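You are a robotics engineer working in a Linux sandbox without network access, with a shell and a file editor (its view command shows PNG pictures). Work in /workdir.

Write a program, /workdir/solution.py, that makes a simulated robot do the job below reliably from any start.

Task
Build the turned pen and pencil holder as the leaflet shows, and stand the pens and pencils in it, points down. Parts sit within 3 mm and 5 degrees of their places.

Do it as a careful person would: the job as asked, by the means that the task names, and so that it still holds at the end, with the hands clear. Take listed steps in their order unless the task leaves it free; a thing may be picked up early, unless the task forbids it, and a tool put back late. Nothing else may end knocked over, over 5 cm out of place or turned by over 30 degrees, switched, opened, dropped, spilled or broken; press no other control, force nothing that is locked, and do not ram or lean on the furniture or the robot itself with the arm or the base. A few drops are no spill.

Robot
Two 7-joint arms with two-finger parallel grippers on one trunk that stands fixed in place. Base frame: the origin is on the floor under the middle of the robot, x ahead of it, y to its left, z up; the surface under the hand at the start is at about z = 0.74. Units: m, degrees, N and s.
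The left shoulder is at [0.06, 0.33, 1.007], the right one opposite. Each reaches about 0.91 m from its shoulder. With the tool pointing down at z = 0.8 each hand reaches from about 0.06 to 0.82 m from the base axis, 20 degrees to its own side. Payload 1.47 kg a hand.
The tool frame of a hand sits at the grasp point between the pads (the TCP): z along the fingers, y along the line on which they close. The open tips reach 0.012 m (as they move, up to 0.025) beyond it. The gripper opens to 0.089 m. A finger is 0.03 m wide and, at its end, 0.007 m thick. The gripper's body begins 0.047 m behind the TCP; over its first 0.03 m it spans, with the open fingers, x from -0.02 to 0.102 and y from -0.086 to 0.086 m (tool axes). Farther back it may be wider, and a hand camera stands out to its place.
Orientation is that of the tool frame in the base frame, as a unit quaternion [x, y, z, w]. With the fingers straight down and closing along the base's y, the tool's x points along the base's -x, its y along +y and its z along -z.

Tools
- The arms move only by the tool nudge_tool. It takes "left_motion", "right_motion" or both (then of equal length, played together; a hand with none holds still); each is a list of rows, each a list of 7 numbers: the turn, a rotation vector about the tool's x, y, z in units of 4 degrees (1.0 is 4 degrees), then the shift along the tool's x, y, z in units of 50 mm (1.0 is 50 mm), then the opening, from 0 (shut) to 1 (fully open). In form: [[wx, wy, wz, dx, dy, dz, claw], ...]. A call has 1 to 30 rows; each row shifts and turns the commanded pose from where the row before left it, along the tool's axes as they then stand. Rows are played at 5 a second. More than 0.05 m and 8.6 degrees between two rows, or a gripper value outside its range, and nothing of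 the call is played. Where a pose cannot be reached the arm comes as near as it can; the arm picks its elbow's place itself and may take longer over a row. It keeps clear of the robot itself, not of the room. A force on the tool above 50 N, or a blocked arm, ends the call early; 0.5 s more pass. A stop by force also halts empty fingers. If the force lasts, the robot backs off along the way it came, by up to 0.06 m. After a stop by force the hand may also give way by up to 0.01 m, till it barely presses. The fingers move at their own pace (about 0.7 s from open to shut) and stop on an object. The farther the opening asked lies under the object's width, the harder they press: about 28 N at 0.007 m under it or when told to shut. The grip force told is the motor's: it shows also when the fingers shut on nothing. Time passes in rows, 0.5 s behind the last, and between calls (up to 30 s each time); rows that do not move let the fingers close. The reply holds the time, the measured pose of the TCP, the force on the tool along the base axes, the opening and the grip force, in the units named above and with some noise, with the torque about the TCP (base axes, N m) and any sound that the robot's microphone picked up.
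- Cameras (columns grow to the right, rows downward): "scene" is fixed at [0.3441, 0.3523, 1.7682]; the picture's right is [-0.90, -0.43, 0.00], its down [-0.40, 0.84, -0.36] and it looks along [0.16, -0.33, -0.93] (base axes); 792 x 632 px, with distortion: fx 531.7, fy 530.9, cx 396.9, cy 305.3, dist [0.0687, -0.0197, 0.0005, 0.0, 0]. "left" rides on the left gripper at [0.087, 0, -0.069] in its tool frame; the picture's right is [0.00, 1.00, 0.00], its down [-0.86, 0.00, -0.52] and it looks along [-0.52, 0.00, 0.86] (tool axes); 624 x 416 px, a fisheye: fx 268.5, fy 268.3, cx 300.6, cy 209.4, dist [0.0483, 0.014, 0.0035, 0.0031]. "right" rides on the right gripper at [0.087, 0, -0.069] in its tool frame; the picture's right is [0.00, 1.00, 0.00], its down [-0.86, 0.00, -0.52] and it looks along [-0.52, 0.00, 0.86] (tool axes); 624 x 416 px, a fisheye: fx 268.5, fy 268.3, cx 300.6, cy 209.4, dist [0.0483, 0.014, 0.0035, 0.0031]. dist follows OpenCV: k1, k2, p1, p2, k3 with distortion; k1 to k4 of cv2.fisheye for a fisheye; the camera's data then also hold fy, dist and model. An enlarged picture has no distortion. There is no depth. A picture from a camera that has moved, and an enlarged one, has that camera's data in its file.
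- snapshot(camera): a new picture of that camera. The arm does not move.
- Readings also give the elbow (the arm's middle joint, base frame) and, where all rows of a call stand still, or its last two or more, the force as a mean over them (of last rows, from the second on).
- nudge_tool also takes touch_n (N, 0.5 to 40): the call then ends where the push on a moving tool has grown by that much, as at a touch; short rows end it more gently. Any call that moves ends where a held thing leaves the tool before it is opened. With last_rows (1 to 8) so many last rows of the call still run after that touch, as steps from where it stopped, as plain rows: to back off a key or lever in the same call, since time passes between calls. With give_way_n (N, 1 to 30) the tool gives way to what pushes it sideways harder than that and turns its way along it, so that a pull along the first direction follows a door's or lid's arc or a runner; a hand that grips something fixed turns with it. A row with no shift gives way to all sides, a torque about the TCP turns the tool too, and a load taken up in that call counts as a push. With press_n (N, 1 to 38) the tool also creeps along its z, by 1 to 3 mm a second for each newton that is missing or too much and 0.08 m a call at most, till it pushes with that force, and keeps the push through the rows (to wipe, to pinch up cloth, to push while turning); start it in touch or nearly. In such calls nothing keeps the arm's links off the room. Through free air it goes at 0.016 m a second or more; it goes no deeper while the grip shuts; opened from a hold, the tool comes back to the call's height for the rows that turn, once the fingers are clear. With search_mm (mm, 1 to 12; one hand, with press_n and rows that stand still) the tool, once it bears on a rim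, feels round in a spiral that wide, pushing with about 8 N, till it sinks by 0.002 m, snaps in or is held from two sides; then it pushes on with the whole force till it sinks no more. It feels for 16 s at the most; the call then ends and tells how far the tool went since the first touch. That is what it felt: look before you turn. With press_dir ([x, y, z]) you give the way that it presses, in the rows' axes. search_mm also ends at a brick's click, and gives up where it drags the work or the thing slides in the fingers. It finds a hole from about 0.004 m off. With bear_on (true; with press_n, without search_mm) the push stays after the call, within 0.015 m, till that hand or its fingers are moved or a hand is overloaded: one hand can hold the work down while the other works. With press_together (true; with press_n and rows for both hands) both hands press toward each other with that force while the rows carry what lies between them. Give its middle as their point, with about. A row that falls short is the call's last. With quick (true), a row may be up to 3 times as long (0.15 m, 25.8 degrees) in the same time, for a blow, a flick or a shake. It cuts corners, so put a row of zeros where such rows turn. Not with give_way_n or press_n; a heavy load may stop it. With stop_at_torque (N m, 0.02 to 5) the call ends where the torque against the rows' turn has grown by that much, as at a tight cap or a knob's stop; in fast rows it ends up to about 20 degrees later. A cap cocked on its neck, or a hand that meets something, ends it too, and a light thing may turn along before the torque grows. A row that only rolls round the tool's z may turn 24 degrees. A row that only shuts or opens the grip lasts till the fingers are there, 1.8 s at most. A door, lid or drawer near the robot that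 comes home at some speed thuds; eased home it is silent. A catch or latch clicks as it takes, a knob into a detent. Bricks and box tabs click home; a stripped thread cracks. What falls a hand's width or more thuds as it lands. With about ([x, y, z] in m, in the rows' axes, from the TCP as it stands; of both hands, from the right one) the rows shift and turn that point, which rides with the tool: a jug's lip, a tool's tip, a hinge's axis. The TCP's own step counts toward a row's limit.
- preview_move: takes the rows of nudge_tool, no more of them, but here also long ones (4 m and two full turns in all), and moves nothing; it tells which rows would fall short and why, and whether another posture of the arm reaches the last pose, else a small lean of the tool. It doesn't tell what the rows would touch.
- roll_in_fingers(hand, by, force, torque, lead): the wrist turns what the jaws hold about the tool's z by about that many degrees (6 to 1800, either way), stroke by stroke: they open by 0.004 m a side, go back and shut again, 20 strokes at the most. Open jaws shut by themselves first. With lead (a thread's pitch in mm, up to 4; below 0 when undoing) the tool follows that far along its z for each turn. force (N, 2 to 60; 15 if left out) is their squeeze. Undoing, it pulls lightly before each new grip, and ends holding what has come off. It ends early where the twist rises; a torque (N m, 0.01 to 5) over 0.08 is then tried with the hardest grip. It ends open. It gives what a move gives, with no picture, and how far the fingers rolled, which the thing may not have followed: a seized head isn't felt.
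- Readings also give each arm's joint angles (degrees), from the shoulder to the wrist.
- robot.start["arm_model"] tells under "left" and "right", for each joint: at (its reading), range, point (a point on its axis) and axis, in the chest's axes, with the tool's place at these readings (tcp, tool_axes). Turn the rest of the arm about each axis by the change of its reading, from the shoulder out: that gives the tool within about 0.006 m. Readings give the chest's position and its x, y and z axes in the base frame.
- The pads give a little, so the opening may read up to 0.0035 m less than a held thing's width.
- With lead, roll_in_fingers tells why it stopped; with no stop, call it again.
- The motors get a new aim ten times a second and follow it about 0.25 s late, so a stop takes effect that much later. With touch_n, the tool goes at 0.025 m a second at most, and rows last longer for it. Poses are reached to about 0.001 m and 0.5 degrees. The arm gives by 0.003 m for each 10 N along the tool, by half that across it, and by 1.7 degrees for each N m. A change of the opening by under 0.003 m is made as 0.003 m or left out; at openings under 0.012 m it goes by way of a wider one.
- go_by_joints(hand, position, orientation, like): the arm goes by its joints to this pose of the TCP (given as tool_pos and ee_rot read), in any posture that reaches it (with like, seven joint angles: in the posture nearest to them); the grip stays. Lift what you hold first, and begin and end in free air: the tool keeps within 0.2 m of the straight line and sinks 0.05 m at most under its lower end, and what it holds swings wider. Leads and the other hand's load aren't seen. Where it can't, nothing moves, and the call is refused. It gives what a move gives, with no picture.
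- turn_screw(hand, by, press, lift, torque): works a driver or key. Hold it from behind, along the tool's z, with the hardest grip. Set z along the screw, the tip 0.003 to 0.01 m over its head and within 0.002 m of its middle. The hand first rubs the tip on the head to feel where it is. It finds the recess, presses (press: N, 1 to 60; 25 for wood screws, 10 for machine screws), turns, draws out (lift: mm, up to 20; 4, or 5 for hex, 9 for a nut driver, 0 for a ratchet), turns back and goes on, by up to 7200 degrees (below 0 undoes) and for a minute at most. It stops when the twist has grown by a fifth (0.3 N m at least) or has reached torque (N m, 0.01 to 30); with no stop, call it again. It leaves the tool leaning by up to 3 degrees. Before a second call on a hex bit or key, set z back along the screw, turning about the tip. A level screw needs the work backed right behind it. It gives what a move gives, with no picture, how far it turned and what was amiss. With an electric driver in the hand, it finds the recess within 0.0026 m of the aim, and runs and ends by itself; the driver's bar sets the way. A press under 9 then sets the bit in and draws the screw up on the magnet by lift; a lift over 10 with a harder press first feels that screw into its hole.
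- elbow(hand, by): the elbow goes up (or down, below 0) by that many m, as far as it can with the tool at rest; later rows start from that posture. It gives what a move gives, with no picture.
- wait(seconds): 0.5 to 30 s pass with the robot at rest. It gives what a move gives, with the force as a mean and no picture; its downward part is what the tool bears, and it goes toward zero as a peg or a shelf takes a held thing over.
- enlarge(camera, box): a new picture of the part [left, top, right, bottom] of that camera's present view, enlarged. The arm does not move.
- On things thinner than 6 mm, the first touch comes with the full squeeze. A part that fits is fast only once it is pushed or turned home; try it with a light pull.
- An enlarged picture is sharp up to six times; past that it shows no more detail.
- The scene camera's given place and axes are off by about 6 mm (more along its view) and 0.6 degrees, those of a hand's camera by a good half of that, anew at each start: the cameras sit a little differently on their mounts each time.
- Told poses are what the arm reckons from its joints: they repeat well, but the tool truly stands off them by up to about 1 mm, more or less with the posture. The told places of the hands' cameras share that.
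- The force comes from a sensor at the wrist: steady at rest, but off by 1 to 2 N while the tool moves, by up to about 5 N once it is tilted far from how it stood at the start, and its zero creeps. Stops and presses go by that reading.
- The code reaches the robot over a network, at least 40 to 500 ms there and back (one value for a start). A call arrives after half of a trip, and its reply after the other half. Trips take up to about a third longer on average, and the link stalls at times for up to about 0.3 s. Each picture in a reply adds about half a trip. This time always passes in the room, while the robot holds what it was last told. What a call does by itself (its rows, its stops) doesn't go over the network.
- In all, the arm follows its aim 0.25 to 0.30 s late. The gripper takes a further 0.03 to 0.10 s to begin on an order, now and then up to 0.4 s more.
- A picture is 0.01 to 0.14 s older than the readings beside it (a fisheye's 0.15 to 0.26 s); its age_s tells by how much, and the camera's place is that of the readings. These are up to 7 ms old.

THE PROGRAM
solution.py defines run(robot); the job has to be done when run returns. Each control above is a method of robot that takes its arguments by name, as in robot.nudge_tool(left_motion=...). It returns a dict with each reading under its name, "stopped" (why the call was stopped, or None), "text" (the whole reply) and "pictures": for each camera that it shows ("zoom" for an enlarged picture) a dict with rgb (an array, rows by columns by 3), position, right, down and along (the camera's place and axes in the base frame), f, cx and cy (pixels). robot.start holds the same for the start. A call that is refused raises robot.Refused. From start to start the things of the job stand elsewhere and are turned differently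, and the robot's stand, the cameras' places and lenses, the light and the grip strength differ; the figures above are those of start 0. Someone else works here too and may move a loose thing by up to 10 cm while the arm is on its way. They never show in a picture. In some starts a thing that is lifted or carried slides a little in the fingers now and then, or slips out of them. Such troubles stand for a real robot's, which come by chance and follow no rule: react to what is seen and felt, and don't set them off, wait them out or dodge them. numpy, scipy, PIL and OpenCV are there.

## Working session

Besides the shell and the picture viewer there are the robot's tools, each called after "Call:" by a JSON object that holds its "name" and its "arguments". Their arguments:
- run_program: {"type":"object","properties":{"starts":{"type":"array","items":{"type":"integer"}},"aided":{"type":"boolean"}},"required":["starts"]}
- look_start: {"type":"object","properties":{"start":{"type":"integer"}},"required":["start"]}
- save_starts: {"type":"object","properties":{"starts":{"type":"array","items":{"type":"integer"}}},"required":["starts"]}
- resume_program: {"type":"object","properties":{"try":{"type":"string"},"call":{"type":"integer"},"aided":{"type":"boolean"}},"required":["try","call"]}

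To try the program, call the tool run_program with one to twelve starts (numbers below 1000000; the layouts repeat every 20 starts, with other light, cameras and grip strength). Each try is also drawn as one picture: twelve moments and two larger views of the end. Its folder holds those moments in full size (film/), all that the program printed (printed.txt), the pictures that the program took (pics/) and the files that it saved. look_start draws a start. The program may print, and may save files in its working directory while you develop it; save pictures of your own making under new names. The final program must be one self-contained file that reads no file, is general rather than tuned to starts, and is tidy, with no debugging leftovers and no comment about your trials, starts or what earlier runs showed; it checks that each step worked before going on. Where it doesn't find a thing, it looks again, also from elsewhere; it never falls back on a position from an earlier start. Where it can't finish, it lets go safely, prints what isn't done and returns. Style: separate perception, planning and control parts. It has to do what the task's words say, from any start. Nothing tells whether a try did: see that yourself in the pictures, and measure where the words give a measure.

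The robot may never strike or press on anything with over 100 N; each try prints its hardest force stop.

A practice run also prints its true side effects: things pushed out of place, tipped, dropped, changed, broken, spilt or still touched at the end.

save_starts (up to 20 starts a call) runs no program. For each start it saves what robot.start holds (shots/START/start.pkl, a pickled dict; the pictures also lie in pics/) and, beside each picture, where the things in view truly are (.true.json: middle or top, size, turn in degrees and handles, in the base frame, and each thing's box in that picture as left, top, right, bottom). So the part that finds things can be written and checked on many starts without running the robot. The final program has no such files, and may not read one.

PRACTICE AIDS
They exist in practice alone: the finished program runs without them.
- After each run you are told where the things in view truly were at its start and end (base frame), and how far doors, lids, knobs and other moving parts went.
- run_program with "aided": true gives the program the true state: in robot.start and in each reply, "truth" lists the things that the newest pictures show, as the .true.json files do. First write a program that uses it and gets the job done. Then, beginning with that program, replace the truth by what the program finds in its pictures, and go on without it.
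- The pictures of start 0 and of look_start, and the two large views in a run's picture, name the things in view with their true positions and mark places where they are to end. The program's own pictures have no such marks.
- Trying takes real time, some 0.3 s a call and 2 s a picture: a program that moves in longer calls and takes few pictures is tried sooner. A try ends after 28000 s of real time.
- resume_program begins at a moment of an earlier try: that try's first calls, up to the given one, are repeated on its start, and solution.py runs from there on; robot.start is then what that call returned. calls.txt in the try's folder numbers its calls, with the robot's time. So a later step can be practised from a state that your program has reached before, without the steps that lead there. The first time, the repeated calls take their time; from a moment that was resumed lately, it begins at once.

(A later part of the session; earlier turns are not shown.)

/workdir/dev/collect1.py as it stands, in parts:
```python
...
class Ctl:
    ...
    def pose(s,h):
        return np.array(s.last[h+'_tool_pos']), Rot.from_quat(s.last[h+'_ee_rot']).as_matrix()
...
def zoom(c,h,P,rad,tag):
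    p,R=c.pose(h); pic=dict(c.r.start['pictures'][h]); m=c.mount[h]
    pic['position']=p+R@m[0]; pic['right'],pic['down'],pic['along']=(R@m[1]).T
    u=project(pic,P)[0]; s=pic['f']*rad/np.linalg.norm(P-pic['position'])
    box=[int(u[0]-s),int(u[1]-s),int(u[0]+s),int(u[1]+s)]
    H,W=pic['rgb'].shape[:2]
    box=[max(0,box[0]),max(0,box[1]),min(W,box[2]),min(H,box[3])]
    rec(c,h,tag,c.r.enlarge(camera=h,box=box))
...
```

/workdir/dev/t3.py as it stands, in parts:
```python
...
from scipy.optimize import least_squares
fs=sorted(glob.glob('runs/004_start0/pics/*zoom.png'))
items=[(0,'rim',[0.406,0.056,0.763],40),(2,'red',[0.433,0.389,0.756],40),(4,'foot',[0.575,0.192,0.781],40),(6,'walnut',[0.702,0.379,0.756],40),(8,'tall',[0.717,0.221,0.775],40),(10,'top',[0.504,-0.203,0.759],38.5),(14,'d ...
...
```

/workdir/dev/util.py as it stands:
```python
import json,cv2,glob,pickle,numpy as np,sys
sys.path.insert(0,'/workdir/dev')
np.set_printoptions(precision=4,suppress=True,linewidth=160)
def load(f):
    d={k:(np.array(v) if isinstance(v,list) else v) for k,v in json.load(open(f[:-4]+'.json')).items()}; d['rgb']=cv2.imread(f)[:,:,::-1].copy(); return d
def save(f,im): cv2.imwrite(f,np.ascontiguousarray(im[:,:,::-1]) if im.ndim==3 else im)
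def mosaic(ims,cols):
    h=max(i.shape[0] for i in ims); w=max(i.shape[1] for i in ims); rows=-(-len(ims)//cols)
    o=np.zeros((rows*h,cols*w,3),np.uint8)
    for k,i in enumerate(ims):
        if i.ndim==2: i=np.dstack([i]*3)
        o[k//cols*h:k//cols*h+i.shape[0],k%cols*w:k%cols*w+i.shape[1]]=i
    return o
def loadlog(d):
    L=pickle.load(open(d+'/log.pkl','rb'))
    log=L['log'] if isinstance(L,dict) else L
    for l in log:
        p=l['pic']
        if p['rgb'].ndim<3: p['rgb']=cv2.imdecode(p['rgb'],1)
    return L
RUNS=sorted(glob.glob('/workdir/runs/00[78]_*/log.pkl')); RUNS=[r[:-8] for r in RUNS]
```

View /workdir/dev/a.png

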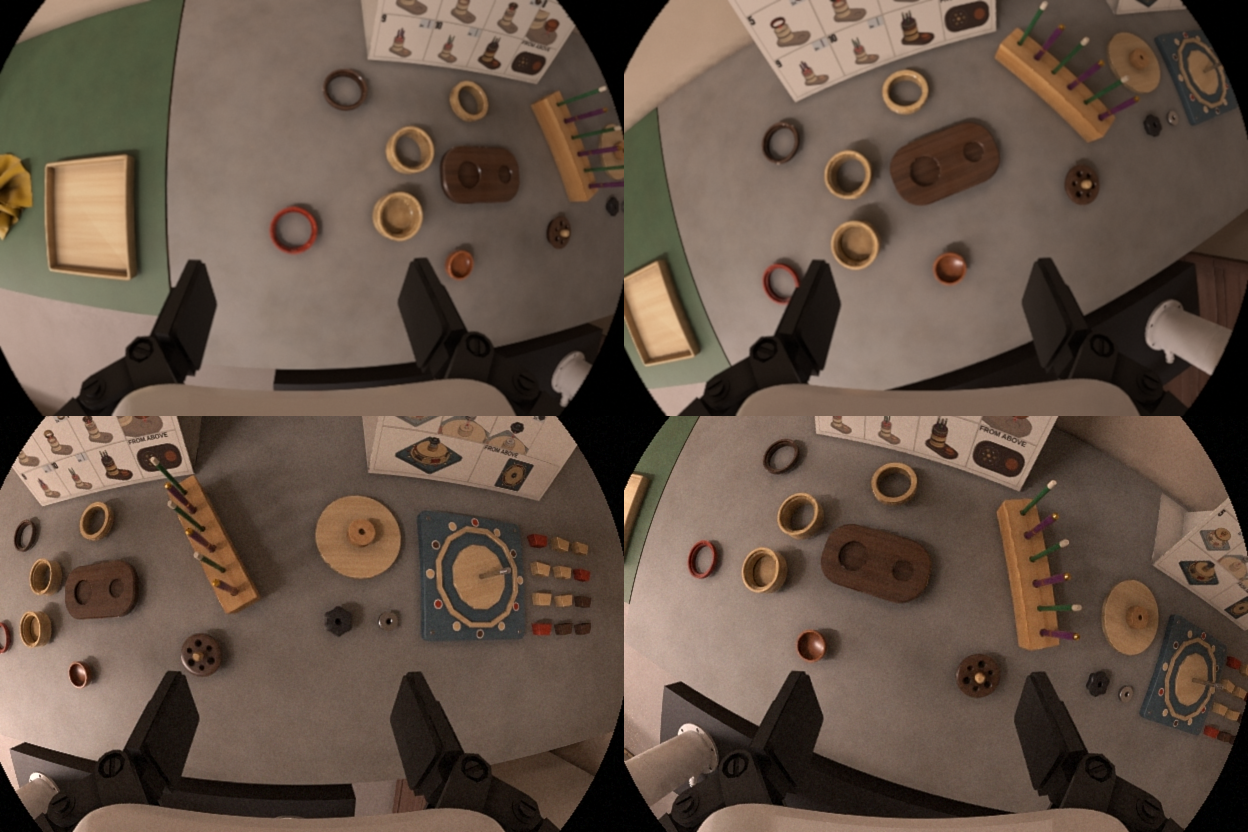

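View /workdir/dev/b.png

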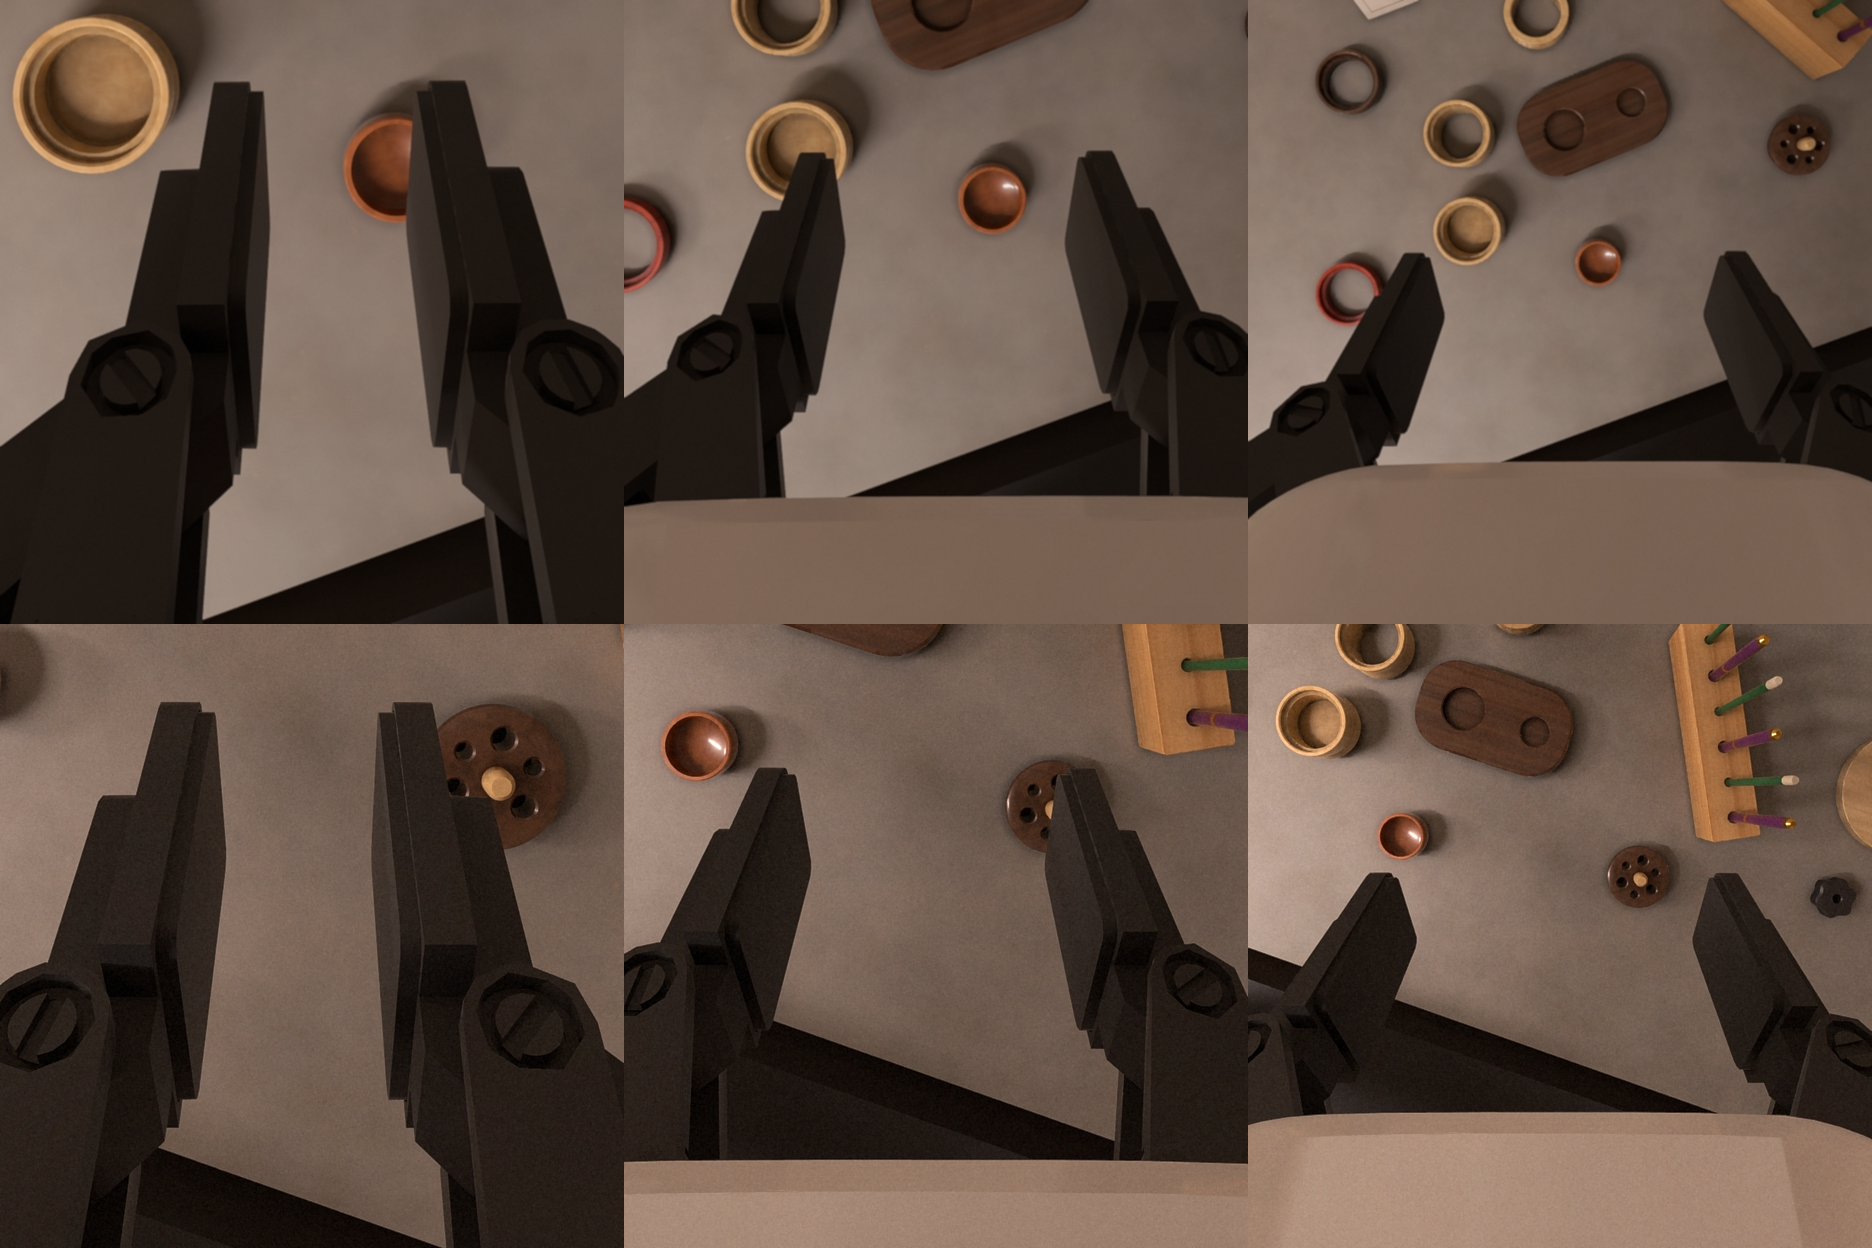

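```bash
cd /workdir && cat > dev/t6.py <<'EOF'
from util import *
from scipy.spatial.transform import Rotation as Rot
for r in RUNS:
    L=loadlog(r); s=L['start']; out=[]
    for h in ['left','right']:
        pic=s['pictures'][h]; p=np.array(s[h+'_tool_pos']); R=Rot.from_quat(s[h+'_ee_rot']).as_matrix()
        A=np.array([pic['right'],pic['down'],pic['along']]).T
        out+=[pic['f'],pic['cx'],pic['cy'],pic['rgb'].shape[:2],np.round(R.T@(pic['position']-p)*1000,1),np.round(R.T@A[:,2],4)]
    print(r[-7:],*out,[l['state'][l['hand']+'_grip_width'] for l in L['log'] if l['tag']=='fingers'])
print(L['start']['pictures']['scene'].keys(), L['start'].keys())
EOF
python3 dev/t6.py
```

```text
start20 268.5 300.6 209.4 (416, 624) [ 86.7   0.8 -69. ] [-0.5179 -0.0001  0.8554] 268.5 300.6 209.4 (416, 624) [ 86.6   0.9 -70.3] [-0.5181  0.0004  0.8554] [0.0216, 0.0536, 0.0888, 0.0223, 0.0536, 0.0883]
start21 268.5 300.6 209.4 (416, 624) [ 85.8   0.5 -68.8] [-0.5165 -0.0007  0.8563] 268.5 300.6 209.4 (416, 624) [ 85.5   0.4 -70.3] [-0.5164 -0.0011  0.8563] [0.0216, 0.0536, 0.0888, 0.0216, 0.0536, 0.0888]
start22 268.5 300.6 209.4 (416, 624) [ 86.6  -0.6 -68.8] [-0.5163  0.0013  0.8564] 268.5 300.6 209.4 (416, 624) [ 87.3  -1.  -70.2] [-0.517  -0.0002  0.856 ] [0.0216, 0.0535, 0.0888, 0.0227, 0.0535, 0.0888]
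start23 268.5 300.6 209.4 (416, 624) [ 86.4   0.2 -68.9] [-0.5179 -0.0011  0.8555] 268.5 300.6 209.4 (416, 624) [ 85.8  -0.1 -70. ] [-0.5179 -0.0011  0.8555] [0.0218, 0.0537, 0.0887, 0.0218, 0.0537, 0.0887]
start24 268.5 300.6 209.4 (416, 624) [ 86.4   1.  -68.5] [-0.5173  0.0003  0.8558] 268.5 300.6 209.4 (416, 624) [ 85.9   0.8 -70.7] [-0.5176  0.001   0.8556] [0.0216, 0.0536, 0.0889, 0.0224, 0.0533, 0.0889]
start25 268.5 300.6 209.4 (416, 624) [ 86.5   0.1 -68.7] [-0.5181 -0.0037  0.8553] 268.5 300.6 209.4 (416, 624) [ 85.9  -0.4 -69.8] [-0.5177 -0.0016  0.8556] [0.0228, 0.0536, 0.0888, 0.0216, 0.0536, 0.0888]
start26 268.5 300.6 209.4 (416, 624) [ 86.2   0.3 -68.6] [-0.5174 -0.0005  0.8557] 268.5 300.6 209.4 (416, 624) [ 85.6   0.4 -69.9] [-0.5185 -0.0003  0.8551] [0.0224, 0.0535, 0.0884, 0.0224, 0.0535, 0.0884]
start28 268.5 300.6 209.4 (416, 624) [ 87.2   0.7 -68.7] [-0.5189 -0.0011  0.8548] 268.5 300.6 209.4 (416, 624) [ 86.7   1.1 -70.2] [-0.5188  0.0001  0.8549] [0.0224, 0.0536, 0.0884, 0.0224, 0.0536, 0.0884]
start30 268.5 300.6 209.4 (416, 624) [ 87.3   0.4 -68.4] [-0.5173 -0.0011  0.8558] 268.5 300.6 209.4 (416, 624) [ 87.5   0.6 -70.2] [-0.5172 -0.0006  0.8559] [0.0229, 0.0536, 0.0889, 0.0229, 0.0536, 0.0889]
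start33 268.5 300.6 209.4 (416, 624) [ 87.1  -0.6 -68.5] [-0.5172  0.0024  0.8559] 268.5 300.6 209.4 (416, 624) [ 87.9  -0.8 -70.2] [-0.5174  0.0023  0.8558] [0.0227, 0.0536, 0.0889, 0.0224, 0.0536, 0.0886]
start38 268.5 300.6 209.4 (416, 624) [ 87.2   0.3 -68.9] [-0.5175  0.0001  0.8557] 268.5 300.6 209.4 (416, 624) [ 87.3   0.9 -69.9] [-0.5176 -0.0002  0.8557] [0.0228, 0.0536, 0.0887, 0.0217, 0.0536, 0.0887]
start39 268.5 300.6 209.4 (416, 624) [ 86.1  -0.1 -68.7] [-0.5173  0.0005  0.8557] 268.5 300.6 209.4 (416, 624) [ 85.7  -0.2 -70. ] [-0.517   0.0006  0.8559] [0.0225, 0.0537, 0.0888, 0.0228, 0.0537, 0.0888]
dict_keys(['position', 'right', 'down', 'along', 'f', 'cx', 'cy', 'fy', 'dist', 'model', 'age_s', 'rgb']) dict_keys(['stopped', 'text', 'clock', 'left_tool_pos', 'left_ee_rot', 'left_contact_force', 'left_wrist_torque', 'left_grip_width', 'left_grasp_force', 'left_joint angles', 'left_elbow', 'right_tool_pos', 'right_ee_rot', 'right_contact_force', 'right_wrist_torque', 'right_grip_width', 'right_grasp_force', 'right_joint angles', 'right_elbow', 'chest position', 'chest axes', 'truth', 'pictures', 'arm_model'])
```

```bash
cd /workdir && cat > dev/t6.py <<'EOF'
from util import *
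from scipy.spatial.transform import Rotation as Rot
for r in RUNS[:3]:
    L=loadlog(r); s=L['start']
    for l in [dict(tag='start',hand=h,pic=s['pictures'][h],state=s) for h in ['left','right']]+L['log'][1:]:
        h=l['hand']; pic=l['pic']; s=l['state']; p=np.array(s[h+'_tool_pos']); R=Rot.from_quat(s[h+'_ee_rot']).as_matrix()
        A=np.array([pic['right'],pic['down'],pic['along']]).T
        print(r[-7:],h,l['tag'],np.round(R.T@(pic['position']-p)*1000,1),np.round(R.T@A[:,2],4),np.round(R.T@A[:,0],4),s[h+'_ee_rot'])
EOF
python3 dev/t6.py
```

```text
start20 left start [ 86.7   0.8 -69. ] [-0.5179 -0.0001  0.8554] [-0.0004  1.     -0.0001] [0.0, 1.0, 0.0, 0.0]
start20 right start [ 86.6   0.9 -70.3] [-0.5181  0.0004  0.8554] [-0.0016  1.     -0.0013] [-0.001, 1.0, -0.001, 0.0]
start20 left survey [ 86.4  -0.3 -68.8] [-0.5163 -0.0004  0.8564] [-0.0006  1.      0.0001] [0.966, -0.002, 0.258, 0.001]
start20 left survey [ 85.7  -0.7 -68.8] [-0.5165  0.0004  0.8563] [-0.0008  1.     -0.001 ] [0.951, -0.167, 0.256, 0.043]
start20 left fingers [ 86.3  -0.8 -68.8] [-0.5164  0.0001  0.8563] [-0.0011  1.     -0.0008] [0.951, -0.167, 0.256, 0.043]
start20 left fingers [ 86.3  -0.8 -68.8] [-0.5164  0.0001  0.8563] [-0.001   1.     -0.0007] [0.951, -0.167, 0.256, 0.043]
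start20 left fingers [ 86.3  -0.8 -68.8] [-0.5164  0.0001  0.8563] [-0.001   1.     -0.0007] [0.951, -0.167, 0.256, 0.043]
start20 left desk base [ 86.   -0.3 -68.7] [-0.5175 -0.0006  0.8556] [-0.0015  0.9999 -0.0003] [0.947, -0.271, 0.168, 0.048]
start20 left desk base [ 86.3  -0.8 -68.8] [-0.5159 -0.0004  0.8566] [-0.0013  1.0001 -0.0002] [0.989, 0.071, 0.129, -0.009]
start20 left desk base [ 86.1   0.  -69. ] [-0.517  -0.0017  0.8559] [-0.0013  1.0001  0.0012] [0.804, -0.58, 0.106, 0.079]
start20 left desk base [ 85.9  -0.4 -69.3] [-0.5169 -0.0001  0.8561] [-0.0008  1.     -0.0005] [0.909, -0.26, 0.314, 0.088]
start20 left desk base [ 86.   -0.7 -68.8] [-0.5159  0.0002  0.8567] [ 0.0005  1.     -0.0001] [0.947, -0.271, 0.166, 0.047]
start20 right survey [ 87.1  -1.1 -69.8] [-0.5168 -0.0001  0.8561] [0.0002 1.     0.0003] [0.966, -0.001, 0.259, 0.001]
start20 right survey [ 87.5  -1.2 -69.8] [-0.5166 -0.0006  0.8563] [-0.0015  1.     -0.0002] [0.952, 0.167, 0.254, -0.047]
start20 right fingers [ 87.2  -0.9 -69.7] [-0.5167 -0.0006  0.8562] [-0.0015  1.     -0.    ] [0.952, 0.167, 0.254, -0.047]
start20 right fingers [ 87.1  -0.9 -69.6] [-0.5166 -0.0007  0.8562] [-0.0015  1.     -0.    ] [0.952, 0.167, 0.254, -0.047]
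start20 right fingers [ 87.2  -0.9 -69.7] [-0.5167 -0.0006  0.8562] [-0.0015  1.     -0.    ] [0.952, 0.167, 0.254, -0.047]
start20 right desk base [ 87.5  -0.9 -69.8] [-0.5165  0.0008  0.8563] [-0.0014  0.9999 -0.0018] [0.947, 0.269, 0.167, -0.047]
start20 right desk base [ 87.7  -0.1 -70.1] [-0.5161  0.0008  0.8565] [ 0.0001  1.     -0.0009] [0.803, 0.581, 0.105, -0.075]
start20 right desk base [ 86.9  -0.8 -69.8] [-0.5183 -0.0011  0.8552] [-0.0022  1.      0.0001] [0.989, -0.072, 0.13, 0.008]
start20 right desk base [ 87.4  -0.8 -70.1] [-0.5154  0.0002  0.857 ] [0.0005 1.     0.0001] [0.91, 0.258, 0.311, -0.086]
start20 right desk base [ 87.3  -0.6 -69.9] [-0.5162 -0.0004  0.8565] [-0.0001  1.      0.0004] [0.947, 0.268, 0.168, -0.049]
start21 left start [ 85.8   0.5 -68.8] [-0.5165 -0.0007  0.8563] [-0.0007  1.      0.0005] [0.0, 1.0, 0.0, 0.0]
start21 right start [ 85.5   0.4 -70.3] [-0.5164 -0.0011  0.8563] [-0.0005  1.      0.001 ] [-0.001, 1.0, 0.001, 0.001]
start21 left survey [ 86.7  -0.5 -68.3] [-0.516   0.0001  0.8565] [-0.0004  1.     -0.0004] [0.966, -0.001, 0.257, -0.001]
start21 left survey [ 86.8  -0.8 -68.5] [-0.5163  0.0014  0.8564] [ 0.0012  1.     -0.0009] [0.95, -0.168, 0.258, 0.045]
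start21 left fingers [ 86.8  -0.8 -68.5] [-0.5164  0.0014  0.8563] [ 0.0012  1.     -0.0009] [0.95, -0.168, 0.258, 0.045]
start21 left fingers [ 86.8  -0.8 -68.5] [-0.5164  0.0015  0.8563] [ 0.0012  1.     -0.0009] [0.95, -0.168, 0.258, 0.045]
start21 left fingers [ 86.8  -0.8 -68.5] [-0.5164  0.0015  0.8563] [ 0.0012  1.     -0.0009] [0.95, -0.168, 0.258, 0.045]
start21 left red band [ 87.3  -0.4 -68.3] [-0.5171  0.0013  0.8559] [ 0.0009  1.     -0.001 ] [0.98, 0.103, 0.172, -0.02]
start21 left red band [ 87.1   0.3 -68. ] [-0.5178 -0.0001  0.8556] [-0.0006  1.     -0.0003] [0.892, 0.434, 0.117, -0.057]
start21 left red band [ 86.6  -0.9 -68.2] [-0.5181  0.0014  0.8554] [ 0.0005  1.     -0.0014] [0.962, -0.24, 0.129, 0.031]
start21 left red band [ 87.   -0.3 -68.4] [-0.5172  0.0002  0.8559] [-0.0003  1.     -0.0005] [0.98, 0.102, 0.17, -0.016]
start21 right survey [ 88.2  -0.1 -69.4] [-0.5178 -0.0005  0.8554] [0.0009 1.     0.0011] [0.966, -0.001, 0.26, -0.001]
start21 right survey [ 88.    0.2 -69.5] [-0.5169  0.0002  0.856 ] [0.0003 0.9999 0.0001] [0.952, 0.168, 0.253, -0.043]
start21 right fingers [ 88.    0.2 -69.5] [-0.517   0.0001  0.856 ] [0.0003 0.9999 0.0001] [0.952, 0.168, 0.253, -0.043]
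start21 right fingers [ 88.    0.2 -69.5] [-0.517   0.0001  0.856 ] [0.0003 0.9999 0.0001] [0.952, 0.168, 0.253, -0.043]
start21 right fingers [ 88.    0.2 -69.5] [-0.517   0.0001  0.856 ] [0.0003 0.9999 0.0001] [0.952, 0.168, 0.253, -0.043]
start21 right drilled top [ 88.2   0.2 -69.8] [-0.5168 -0.0004  0.8561] [0.0005 1.     0.0007] [0.969, 0.176, 0.171, -0.031]
start21 right drilled top [ 87.8   0.8 -69.9] [-0.5167 -0.0011  0.8561] [-0.0019  1.      0.    ] [0.855, 0.502, 0.113, -0.064]
start21 right drilled top [ 87.6  -0.5 -69.8] [-0.5166 -0.0002  0.8562] [-0.0014  1.0001 -0.0007] [0.978, -0.164, 0.129, 0.02]
start21 right drilled top [ 87.9   0.3 -69.8] [-0.5164 -0.0002  0.8564] [0.0003 1.     0.0004] [0.969, 0.176, 0.169, -0.03]
start22 left start [ 86.6  -0.6 -68.8] [-0.5163  0.0013  0.8564] [-0.0004  1.     -0.0017] [-0.001, 1.0, 0.0, 0.0]
start22 right start [ 87.3  -1.  -70.2] [-0.517  -0.0002  0.856 ] [-0.0005  1.      0.    ] [-0.001, 1.0, 0.0, 0.0]
start22 left survey [ 86.2   0.6 -68.5] [-0.5177 -0.0005  0.8556] [-0.0009  1.     -0.    ] [0.966, -0.001, 0.257, 0.001]
start22 left survey [ 86.    0.7 -68.5] [-0.5179  0.0006  0.8554] [-0.      1.0001 -0.0007] [0.951, -0.168, 0.255, 0.044]
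start22 left fingers [ 86.    0.7 -68.5] [-0.518   0.0005  0.8554] [-0.0001  1.     -0.0008] [0.951, -0.168, 0.255, 0.044]
start22 left fingers [ 86.    0.7 -68.5] [-0.5179  0.0006  0.8554] [-0.0001  1.     -0.0007] [0.951, -0.168, 0.255, 0.044]
start22 left fingers [ 86.1   0.7 -68.4] [-0.518   0.0005  0.8554] [-0.0001  1.     -0.0008] [0.951, -0.168, 0.255, 0.044]
start22 left walnut band [ 86.2   0.6 -68.5] [-0.5177 -0.0003  0.8555] [0.0001 1.     0.0004] [0.984, -0.045, 0.174, 0.005]
start22 left walnut band [ 86.1   0.2 -68.7] [-0.5168 -0.0005  0.8561] [0.0005 1.     0.0008] [0.946, 0.297, 0.124, -0.038]
start22 left walnut band [ 86.8   0.9 -68.3] [-0.5169  0.0004  0.8561] [ 0.0003  1.     -0.0003] [0.916, -0.379, 0.122, 0.05]
start22 left walnut band [ 86.1   0.6 -68.9] [-0.5169 -0.0004  0.856 ] [0.0001 1.     0.0005] [0.944, -0.046, 0.325, 0.014]
start22 left walnut band [ 86.7   0.6 -68.1] [-0.5174 -0.0003  0.8558] [0.0007 1.     0.0008] [0.984, -0.045, 0.174, 0.007]
start22 right survey [ 86.7   1.3 -70.7] [-0.5165 -0.0003  0.8563] [0.001 1.    0.001] [0.966, 0.001, 0.257, -0.002]
start22 right survey [ 86.1   0.9 -70.5] [-0.5166 -0.0014  0.8562] [-0.0005  1.0001  0.0013] [0.952, 0.165, 0.256, -0.043]
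start22 right fingers [ 86.2   0.9 -70.6] [-0.5167 -0.0013  0.8561] [-0.0005  1.0001  0.0012] [0.952, 0.165, 0.256, -0.043]
start22 right fingers [ 86.2   0.9 -70.6] [-0.5167 -0.0013  0.8561] [-0.0005  1.0001  0.0012] [0.952, 0.165, 0.256, -0.043]
start22 right fingers [ 86.2   0.9 -70.6] [-0.5168 -0.0013  0.8561] [-0.0005  1.0001  0.0012] [0.952, 0.165, 0.256, -0.043]
start22 right drilled top [ 86.5   0.7 -70.2] [-0.5184 -0.0005  0.8551] [0.0002 1.     0.0008] [0.972, 0.158, 0.17, -0.028]
start22 right drilled top [ 85.3   0.1 -70.9] [-0.5156  0.001   0.8569] [ 0.0012  1.     -0.0005] [0.866, 0.483, 0.111, -0.063]
start22 right drilled top [ 87.    1.1 -70. ] [-0.5177 -0.      0.8556] [0.0006 1.     0.0003] [0.974, -0.183, 0.131, 0.023]
start22 right drilled top [ 86.8   0.6 -70.4] [-0.5172  0.0002  0.8558] [-0.0008  0.9999 -0.0007] [0.933, 0.153, 0.32, -0.053]
start22 right drilled top [ 86.1   0.8 -70.5] [-0.517  -0.0002  0.856 ] [0.0006 1.     0.0008] [0.972, 0.156, 0.173, -0.027]
```

```bash
mkdir -p /workdir/src && cd /workdir && cat > src/00_head.py <<'EOF'
"""Builds the turned pen and pencil holder and stands the pens and pencils in it.

The file has four parts: models of the things and of the hand, perception, planning and control.
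Lengths are in metres and angles in degrees; sizes written with MM are in millimetres.
"""
import itertools
from dataclasses import dataclass, field

import cv2
import numpy as np
from scipy.spatial.transform import Rotation

MM = 0.001
X, Y, Z = np.eye(3)
HANDS = ("left", "right")


def turn(axis, degrees):
    return Rotation.from_rotvec(np.radians(degrees) * np.asarray(axis, float)).as_matrix()


def unit(vectors):
    return vectors / (np.linalg.norm(vectors, axis=-1, keepdims=True) + 1e-12)


def heading(vector):
    return float(np.degrees(np.arctan2(vector[1], vector[0])))


def wrap(degrees, period=360.0):
    return (degrees + period / 2) % period - period / 2


def level_distance(a, b):
    return float(np.hypot(a[0] - b[0], a[1] - b[1]))


class Pose:
    """A rigid transform: calling it carries points from its own frame into the outer one."""

    def __init__(self, p=(0, 0, 0), R=None):
        self.p = np.array(p, float)
        self.R = np.eye(3) if R is None else np.array(R, float)

    def __call__(self, points):
        return np.asarray(points) @ self.R.T + self.p

    def __matmul__(self, other):
        return Pose(self(other.p), self.R @ other.R)

    def inverse(self):
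        return Pose(-self.R.T @ self.p, self.R.T)

    def shifted(self, shift):
        return Pose(self.p + shift, self.R)

    def angle_to(self, other):
        return float(np.degrees(Rotation.from_matrix(self.R.T @ other.R).magnitude()))

    @property
    def yaw(self):
        return heading(self.R[:, 0])

    @property
    def lean(self):
        return float(np.degrees(np.arccos(np.clip(self.R[2, 2], -1, 1))))


def upright(position, yaw=0.0):
    return Pose(position, turn(Z, yaw))
EOF
cat > dev/core0.py <<'EOF'
exec(open('/workdir/src/00_head.py').read())
from util import *
class View:
    def __init__(self, picture, pose):
        self.rgb = np.asarray(picture["rgb"], np.float32)
        self.pose = pose
        self.focal = np.array([picture["f"], picture.get("fy", picture["f"])], float)
        self.centre = np.array([picture["cx"], picture["cy"]], float)
        self.dist = picture.get("dist")
        self.fisheye = picture.get("model") == "fisheye"
        self.size = np.array(self.rgb.shape[1::-1])
        self.smooth = cv2.GaussianBlur(self.rgb,(0,0),0.8)
    def project(self, points):
        local = self.pose.inverse()(points)
        xy, depth = local[..., :2], local[..., 2:]
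        if self.fisheye:
            radius = np.linalg.norm(xy, axis=-1, keepdims=True) + 1e-12
            angle = np.arctan2(radius, depth)
            flat = xy / radius * angle * np.polyval([*self.dist[::-1], 1], angle ** 2)
        else:
            flat = xy / np.maximum(depth, 1e-3)
            if self.dist is not None:
                k1, k2, p1, p2, k3 = self.dist
                r2 = (flat ** 2).sum(-1, keepdims=True)
                flat = flat * (np.polyval([k3, k2, k1, 1], r2) + 2 * (flat @ [p2, p1])[..., None]) + r2 * [p2, p1]
        return flat * self.focal + self.centre
def sample(img,uv):
    uv=np.asarray(uv,np.float32); sh=uv.shape[:-1]; u=uv.reshape(-1,2); n=len(u); pad=(-n)%256
    u=np.concatenate([u,np.zeros((pad,2),np.float32)]).reshape(-1,256,2)
    o=cv2.remap(img,u,None,cv2.INTER_LINEAR,borderMode=cv2.BORDER_REPLICATE)
    return o.reshape(-1,*img.shape[2:])[:n].reshape(sh+img.shape[2:])
def peaks(view,P,T,reach,K=4):
    u=view.project(P); t=unit(view.project(P+1e-4*T)-u); n=np.stack([t[:,1],-t[:,0]],1)
    s=np.arange(-reach-2,reach+3)
    pts=u[:,None,None]+s[None,:,None,None]*n[:,None,None]+np.array([-3,-1.5,0,1.5,3])[None,None,:,None]*t[:,None,None]
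    v=sample(view.smooth,pts).mean(2)
    d=v[:,2:]-v[:,:-2]
    g=np.linalg.norm(d,axis=2)
    a,b,c=g[:,:-2],g[:,1:-1],g[:,2:]
    lev=np.linalg.norm(v[:,2:-2],axis=2)+30
    st=np.where((b>=a)&(b>c),b/lev,0)
    off=s[2:-2]+0.5*(a-c)/np.minimum(a-2*b+c,-1e-6)
    k=np.argsort(-st,1)[:,:K]; i=np.arange(len(u))[:,None]
    inside=((u>4)&(u<view.size-5)).all(1)
    return u,n,np.clip(off[i,k],-reach-1,reach+1),st[i,k]*inside[:,None],np.sign(d[:,1:-1].sum(2))[i,k]
NOM=Pose([0.087,0,-0.069],np.array([[0,1,0],[-0.856,0,-0.517],[-0.517,0,0.856]]).T); NOM.R=Rotation.from_matrix(NOM.R).as_matrix()
def toolpose(l):
    h=l['hand']; s=l['state']
    return Pose(s[h+'_tool_pos'],Rotation.from_quat(s[h+'_ee_rot']).as_matrix())
def camtold(pic): return Pose(pic['position'],Rotation.from_matrix(np.array([pic['right'],pic['down'],pic['along']]).T).as_matrix())
def delta(x): return Pose(x[:3],Rotation.from_rotvec(x[3:6]).as_matrix())
def tip(w): return 12-42.04+np.sqrt(55**2-(w/2-9)**2)
def draw(view,P,col=(0,255,0),im=None,k=2):
    if im is None: im=cv2.resize(np.clip(255*(view.rgb/255)**0.7,0,255).astype(np.uint8),None,fx=k,fy=k,interpolation=cv2.INTER_CUBIC)
    for u in (view.project(P)+.5)*k-.5:
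        if np.abs(u).max()<1e4: cv2.circle(im,(int(round(u[0])),int(round(u[1]))),1,col,-1)
    return im
EOF
cat > dev/t7.py <<'EOF'
from core0 import *
def lines(w):
    L=[((16,2,0),(16,7,0)),((16,7,0),(16,7,-14)),((15,0,0),(-15,0,0)),((-15,0,0),(-15,0,-40)),((8,13.5,-10),(8,13.5,-38)),((8,9,-10),(8,13.5,-10))]
    P=[]
    for s in (1,-1):
        for a,b in L:
            p=np.linspace(a,b,14); P.append(np.stack([p[:,0],s*(p[:,1]+w/2),p[:,2]+tip(w)],1)*MM)
    return np.concatenate(P)
ims=[]
for r in [RUNS[1],RUNS[4]]:
    L=loadlog(r)
    l=[l for l in L['log'] if l['tag']=='fingers'][3]
    v=View(l['pic'],NOM); w=l['state'][l['hand']+'_grip_width']*1000
    ims.append(draw(v,lines(w))[:1000,200:1050])
save('dev/a.png',mosaic(ims,2))
EOF
cd dev && python3 t7.py 2>&1 | tail -3; ls
```

```text
a.png
b.png
c.png
collect1.py
core0.py
kin.py
lay.py
lay0.png
lay12.png
lay16.png
lay4.png
lay8.png
lib0.py
t1.py
t2.py
t3.py
t4.py
t5.py
t6.py
t7.py
util.py
```

```bash
cd /workdir && rm -f dev/lay*.png && python3 dev/t7.py
```

```text
(no output)
```

View /workdir/dev/a.png

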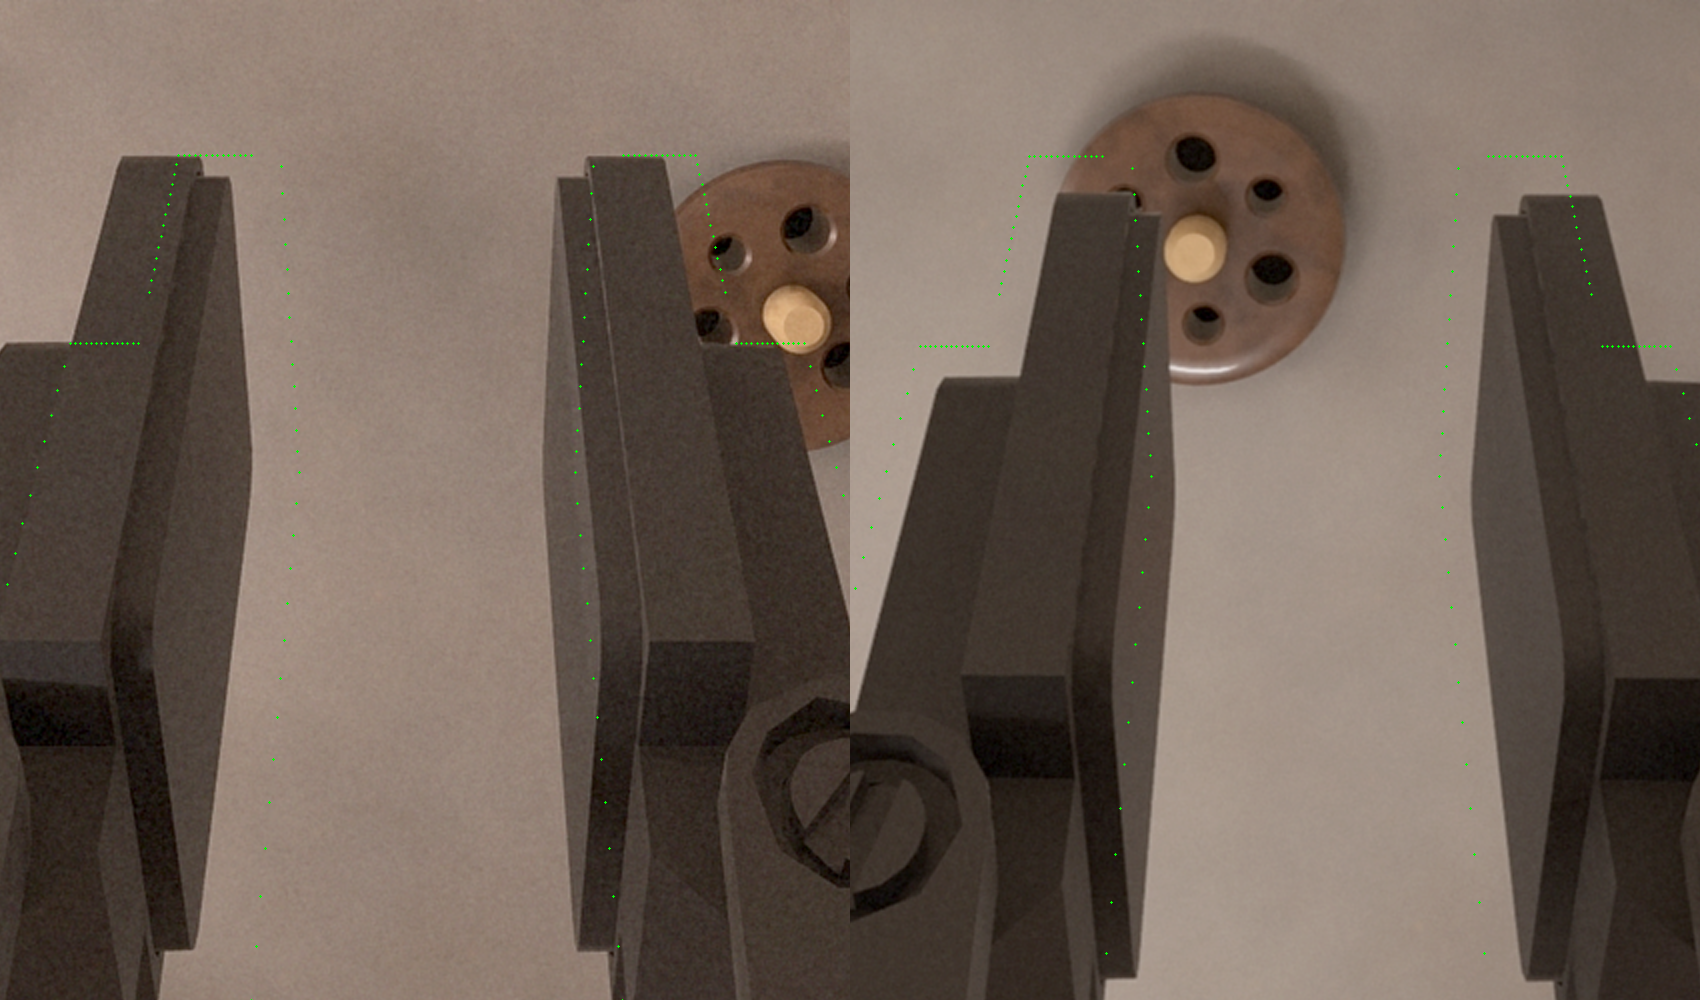

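```bash
cd /workdir && cat > dev/core1.py <<'EOF'
from core0 import *
def jac(view,P,n,c):
    u=view.project(P)
    G=np.stack([((view.project(P+1e-4*e)-u)*n).sum(1)/1e-4 for e in np.eye(3)],1)
    return np.hstack([G,np.cross(P-c,G)])
def moved(pose,x,c):
    R=Rotation.from_rotvec(x[3:]).as_matrix()
    return Pose(R@(pose.p-c)+c+x[:3],R@pose.R)
def align(looks,pose,spread,pivot=(0,0,0),coarse=True,G0=0.06):
    """looks: [(view, fn(pose)->(P,T,polarity))]"""
    spread=np.array(spread,float); rng=np.random.default_rng(0); total=np.zeros(6)
    def measure(reach_mm):
        out=[]
        for view,fn in looks:
            P,T,pol=fn(pose)[:3]
            if len(P)==0: continue
            scale=view.focal[0]/np.linalg.norm(P.mean(0)-view.pose.p)*MM
            reach=int(np.clip(reach_mm*scale,4,120))
            u,n,off,st,sg=peaks(view,P,T,reach,8)
            st=np.where(pol[:,None]*sg<0,0,st)
            ok=((u>4)&(u<view.size-5)).all(1)
            out.append((jac(view,P,n,pose(pivot))[ok],off[ok],(st/(st+G0))[ok],np.full(ok.sum(),scale)))
        return [np.concatenate(a) for a in zip(*out)]
    if coarse:
      for frac in (1,0.35):
        sp=spread*frac
        reach=(np.abs(sp[:3]).max()*1.3+sp[3:].max()*0.05)/MM+1
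        J,off,w,sc=measure(reach)
        J=J/sc[:,None]; off=off/sc[:,None]
        bins=np.arange(-reach-1,reach+1,0.1); steps=rng.uniform(-1,1,(2500,6))*sp; steps[0]=0
        for k in (0.12,0.06,0.03,0.015):
            width=max(k*reach*0.8,0.25)
            tab=(w[:,:,None]*np.exp(-0.5*((bins-off[:,:,None])/width)**2)).max(1)
            idx=np.clip(((steps@J.T)-bins[0])/0.1+.5,0,len(bins)-1).astype(int)
            score=tab[np.arange(len(J)),idx].mean(1)
            best=steps[np.argsort(-score)[:25]]
            steps=np.concatenate([best,np.repeat(best,30,0)+rng.normal(size=(750,6))*sp*k])
        pose=moved(pose,best[0],pose(pivot)); total+=best[0]
    for width in (0.4,0.25,0.25):
        J,off,w,sc=measure(1.2); x=np.zeros(6); wd=np.maximum(width*sc,0.7)
        for it in range(6):
            r=off-(J@x)[:,None]; q=w*np.exp(-0.5*(r/wd[:,None])**2); k=q.argmax(1); i=np.arange(len(J))
            r=r[i,k]; q=q[i,k]; Js=J*spread; W=q/wd**2/4
            x+=spread*np.linalg.solve((Js*W[:,None]).T@Js+np.eye(6),Js.T@(W*r)-(total+x)/np.maximum(spread,1e-12))
        pose=moved(pose,x,pose(pivot)); total+=x
    return pose,q.mean(),np.sqrt((q*r*r).sum()/q.sum())
FL=np.array([[16,2,0,16,7,0],[16,7,-0.5,16,7,-12],[14,0,0,-12,0,0],[-15,0,-4,-15,0,-33],[8,13.5,-12,8,13.5,-33],[8,9.5,-10,8,13,-10]],float).reshape(-1,2,3)
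FN=[6,10,14,16,14,5]; FP=[1,1,-1,-1,1,1]
def finger_edges(w,FL=FL):
    P=[];T=[];pol=[];ids=[]
    for s in (1,-1):
        for k,(a,b) in enumerate(FL):
            p=np.linspace(a,b,FN[k]+2)[1:-1]
            P.append(np.stack([p[:,0],s*(p[:,1]+w/2),p[:,2]+tip(w)],1)*MM); T.append(np.tile(unit((b-a)*[1,s,1]),(len(p),1))); pol+=[FP[k]*s]*len(p); ids+=[k]*len(p)
    return np.concatenate(P),np.concatenate(T),np.array(pol),np.array(ids)
def calib(ls,FL=FL,rot=0.3):
    looks=[]
    for l in ls:
        w=l['state'][l['hand']+'_grip_width']*1000; P,T,pol,ids=finger_edges(w,FL)
        looks.append((View(l['pic'],NOM),lambda pose,P=P,T=T,pol=pol:(pose(P),T@pose.R.T,pol)))
    pose,q,rms=align(looks,Pose(),[8*MM]*3+[0]*3,pivot=NOM.p)
    pose,q,rms=align(looks,pose,[3*MM]*3+[np.radians(rot)]*3,pivot=NOM.p,coarse=False)
    return pose.inverse()@NOM,q,rms
class Lathe:
    def __init__(s,prof,creases=None):
        s.prof=np.array(prof,float); s.cre=list(range(len(prof))) if creases is None else creases
        s.mask=np.zeros((int(s.prof[:,1].max()*5)+20,int(s.prof[:,0].max()*5)+20),np.uint8)
        cv2.fillPoly(s.mask,[np.round(s.prof*5+[0,5]).astype(np.int32)],1); s.mask=cv2.erode(s.mask,np.ones((3,3),np.uint8))
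    def hides(s,P,C):
        d=unit(C-P); X=(P[:,None]+d[:,None]*(np.cumsum(np.linspace(0.6,2.2,60))*MM)[:,None])/MM
        r=np.clip(np.hypot(X[...,0],X[...,1])*5+.5,0,s.mask.shape[1]-1).astype(int); z=np.clip(X[...,2]*5+5.5,0,s.mask.shape[0]-1).astype(int)
        return s.mask[z,r].any(1)
    def edges(s,C):
        P=[];T=[];ids=[]
        for k in s.cre:
            r,z=s.prof[k]
            if r<0.5: continue
            a=np.linspace(0,2*np.pi,int(12+r*1.6),endpoint=False)+k
            P.append(np.stack([r*np.cos(a),r*np.sin(a),z+0*a],1)*MM); T.append(np.stack([-np.sin(a),np.cos(a),0*a],1)); ids+=[k]*len(a)
        rho=np.hypot(C[0],C[1])/MM; az=np.arctan2(C[1],C[0])
        for k in range(len(s.prof)-1):
            a,b=s.prof[k],s.prof[k+1]; d=b-a; L=np.linalg.norm(d)
            if d[1]<2.5: continue
            c=(a[0]+d[0]/d[1]*(C[2]/MM-a[1]))/rho
            if abs(c)>=0.95: continue
            p=np.linspace(a,b,int(L/2.5)+3)[1:-1]
            for sg in (1,-1):
                ph=az+sg*np.arccos(c); M=np.array([[np.cos(ph),np.sin(ph),0],[0,0,1]])
                P.append(p@M*MM); T.append(np.tile(d/L@M,(len(p),1))); ids+=[100+k]*len(p)
        P=np.concatenate(P);T=np.concatenate(T); ok=~s.hides(P,C)
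        return P[ok],T[ok],np.array(ids)[ok]
    def look(s,view):
        def fn(pose):
            P,T,ids=s.edges(pose.inverse()(view.pose.p)); return pose(P),T@pose.R.T,np.zeros(len(P)),ids
        return view,fn
EOF
cat > dev/t8.py <<'EOF'
from core1 import *
import time
M={}
for r in RUNS:
    L=loadlog(r)
    for h in HANDS:
        ls=[l for l in L['log'] if l['tag']=='fingers' and l['hand']==h]
        t=time.time(); m,q,rms=calib(ls); d=NOM.inverse()@m
        print(r[-7:],h,np.round((m.p-NOM.p)/MM,2),np.round(Rotation.from_matrix(m.R@NOM.R.T).as_rotvec(degrees=True),2),round(q,2),round(rms,2),round(time.time()-t,2)); M[r,h]=m
print(np.mean([m.p-NOM.p for m in M.values()],0)/MM)
pickle.dump({k:(m.p,m.R) for k,m in M.items()},open('dev/mounts0.pkl','wb'))
ims=[]
for l in ls:
    v=View(l['pic'],m); ims.append(draw(v,finger_edges(l['state'][h+'_grip_width']*1000)[0])[100:1000,200:1050])
save('dev/a.png',mosaic(ims[:2],2))
EOF
python3 dev/t8.py
```

```text
start20 left [-3.99  1.58  3.65] [-0.19  0.18  0.23] 0.58 0.93 0.13
start20 right [2.36 2.63 0.3 ] [ 0.12  0.27 -0.14] 0.62 0.79 0.1
start21 left [ 2.02 -3.34 -1.37] [-0.23  0.21  0.23] 0.57 0.86 0.09
start21 right [-3.66  3.08  3.08] [ 0.11  0.18 -0.05] 0.58 0.82 0.1
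start22 left [-2.55  0.9   2.  ] [0.02 0.05 0.02] 0.57 0.87 0.1
start22 right [-0.54 -1.38 -2.54] [-0.21  0.15  0.25] 0.61 0.8 0.1
start23 left [ 0.57 -3.92  2.79] [ 0.31  0.36 -0.17] 0.6 0.82 0.1
start23 right [-1.81  1.94  3.37] [-0.04  0.26  0.01] 0.63 0.79 0.09
start24 left [-1.24 -7.17  7.33] [-0.08  0.2   0.07] 0.59 0.84 0.09
start24 right [-0.48 -2.2   2.18] [ 0.12  0.36 -0.17] 0.62 0.83 0.09
start25 left [ 1.1  -0.92  0.48] [0.04 0.31 0.04] 0.6 0.81 0.09
start25 right [-5.08  1.62  4.46] [-0.04  0.22  0.04] 0.58 0.86 0.09
start26 left [-1.86 -2.27  0.76] [-0.16  0.17  0.07] 0.63 0.79 0.09
start26 right [-0.12  0.05 -2.11] [-0.1   0.3  -0.05] 0.62 0.8 0.09
start28 left [-7.03 -0.33  4.61] [ 0.28  0.31 -0.29] 0.63 0.86 0.09
start28 right [ 0.95 -3.5  -0.32] [ 0.04  0.23 -0.09] 0.6 0.85 0.09
start30 left [-0.74  1.07  0.93] [-0.38  0.23  0.35] 0.62 0.82 0.1
start30 right [-0.85 -1.9  -0.65] [-0.2   0.3   0.14] 0.61 0.85 0.1
start33 left [-3.26 -0.99 -0.53] [ 0.06  0.26 -0.06] 0.59 0.86 0.09
start33 right [-2.85  0.41  4.71] [-0.03  0.35 -0.  ] 0.59 0.91 0.09
start38 left [ 0.06 -2.95 -4.23] [-0.04  0.33  0.04] 0.64 0.79 0.1
start38 right [ 1.99  1.83 -6.93] [ 0.16  0.28 -0.23] 0.61 0.73 0.1
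start39 left [ 3.67 -2.93 -5.65] [-0.1   0.4   0.03] 0.58 0.78 0.1
start39 right [0.33 1.4  3.13] [ 0.06  0.3  -0.07] 0.6 0.79 0.1
[-0.959  -0.721   0.8101]
```

```bash
cd /workdir && cat > dev/prof0.py <<'EOF'
def band(h): return [(31,0),(34.7,0),(34.7,5),(39.4,5),(40,5.6),(40,h-0.6),(39.4,h),(36.7,h),(35.2,h-1.5),(35.2,h-5.5),(31,h-5.5)]
PROF={'walnut band':band(16),'red band':band(16),'tall maple ring':band(35),
'cup foot':[(0,0),(24.8,0),(24.8,6),(39.4,6),(40,6.6),(40,40.4),(39.4,41),(36.7,41),(35.2,39.5),(35.2,35.5),(31,35.5),(31,12),(0,12)],
'grooved cup rim':[(31,0),(34.7,0),(34.7,5),(39.4,5),(40,5.6),(40,22.4),(39.4,23),(32.5,23),(31,21.5)],
'paper clip dish':[(0,0),(17,0),(17,5),(28,15),(28,24.4),(27.4,25),(24.5,25),(20,12),(0,9)],
'drilled top':[(0,0),(30,0),(30,11),(38.5,11),(38.5,16),(35.5,19),(7.5,19),(7.5,36.5),(5,39),(0,39)]}
EOF
cat > dev/t9.py <<'EOF'
from core1 import *
from prof0 import PROF
import sys
name=sys.argv[1]
fs=sorted(glob.glob('runs/004_start0/pics/*zoom.png'))
k=['rim','red','foot','walnut','tall','top','base','dish'].index(name)
ims=[cv2.resize((255*(load(f)['rgb']/255)**0.75).astype(np.uint8),None,fx=1.5,fy=1.5,interpolation=cv2.INTER_CUBIC) for f in fs[2*k:2*k+2]]
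save('dev/a.png',mosaic(ims,2))
EOF
python3 - <<'EOF'
import sys; sys.path.insert(0,'/workdir/dev')
from util import *
fs=sorted(glob.glob('/workdir/runs/004_start0/pics/*zoom.png'))
ims=[(255*(load(f)['rgb']/255)**0.75).astype(np.uint8) for f in fs]
save('/workdir/dev/a.png',mosaic([ims[i] for i in (1,3,5,9,11,15)],3))
EOF
```

```text
(no output)
```

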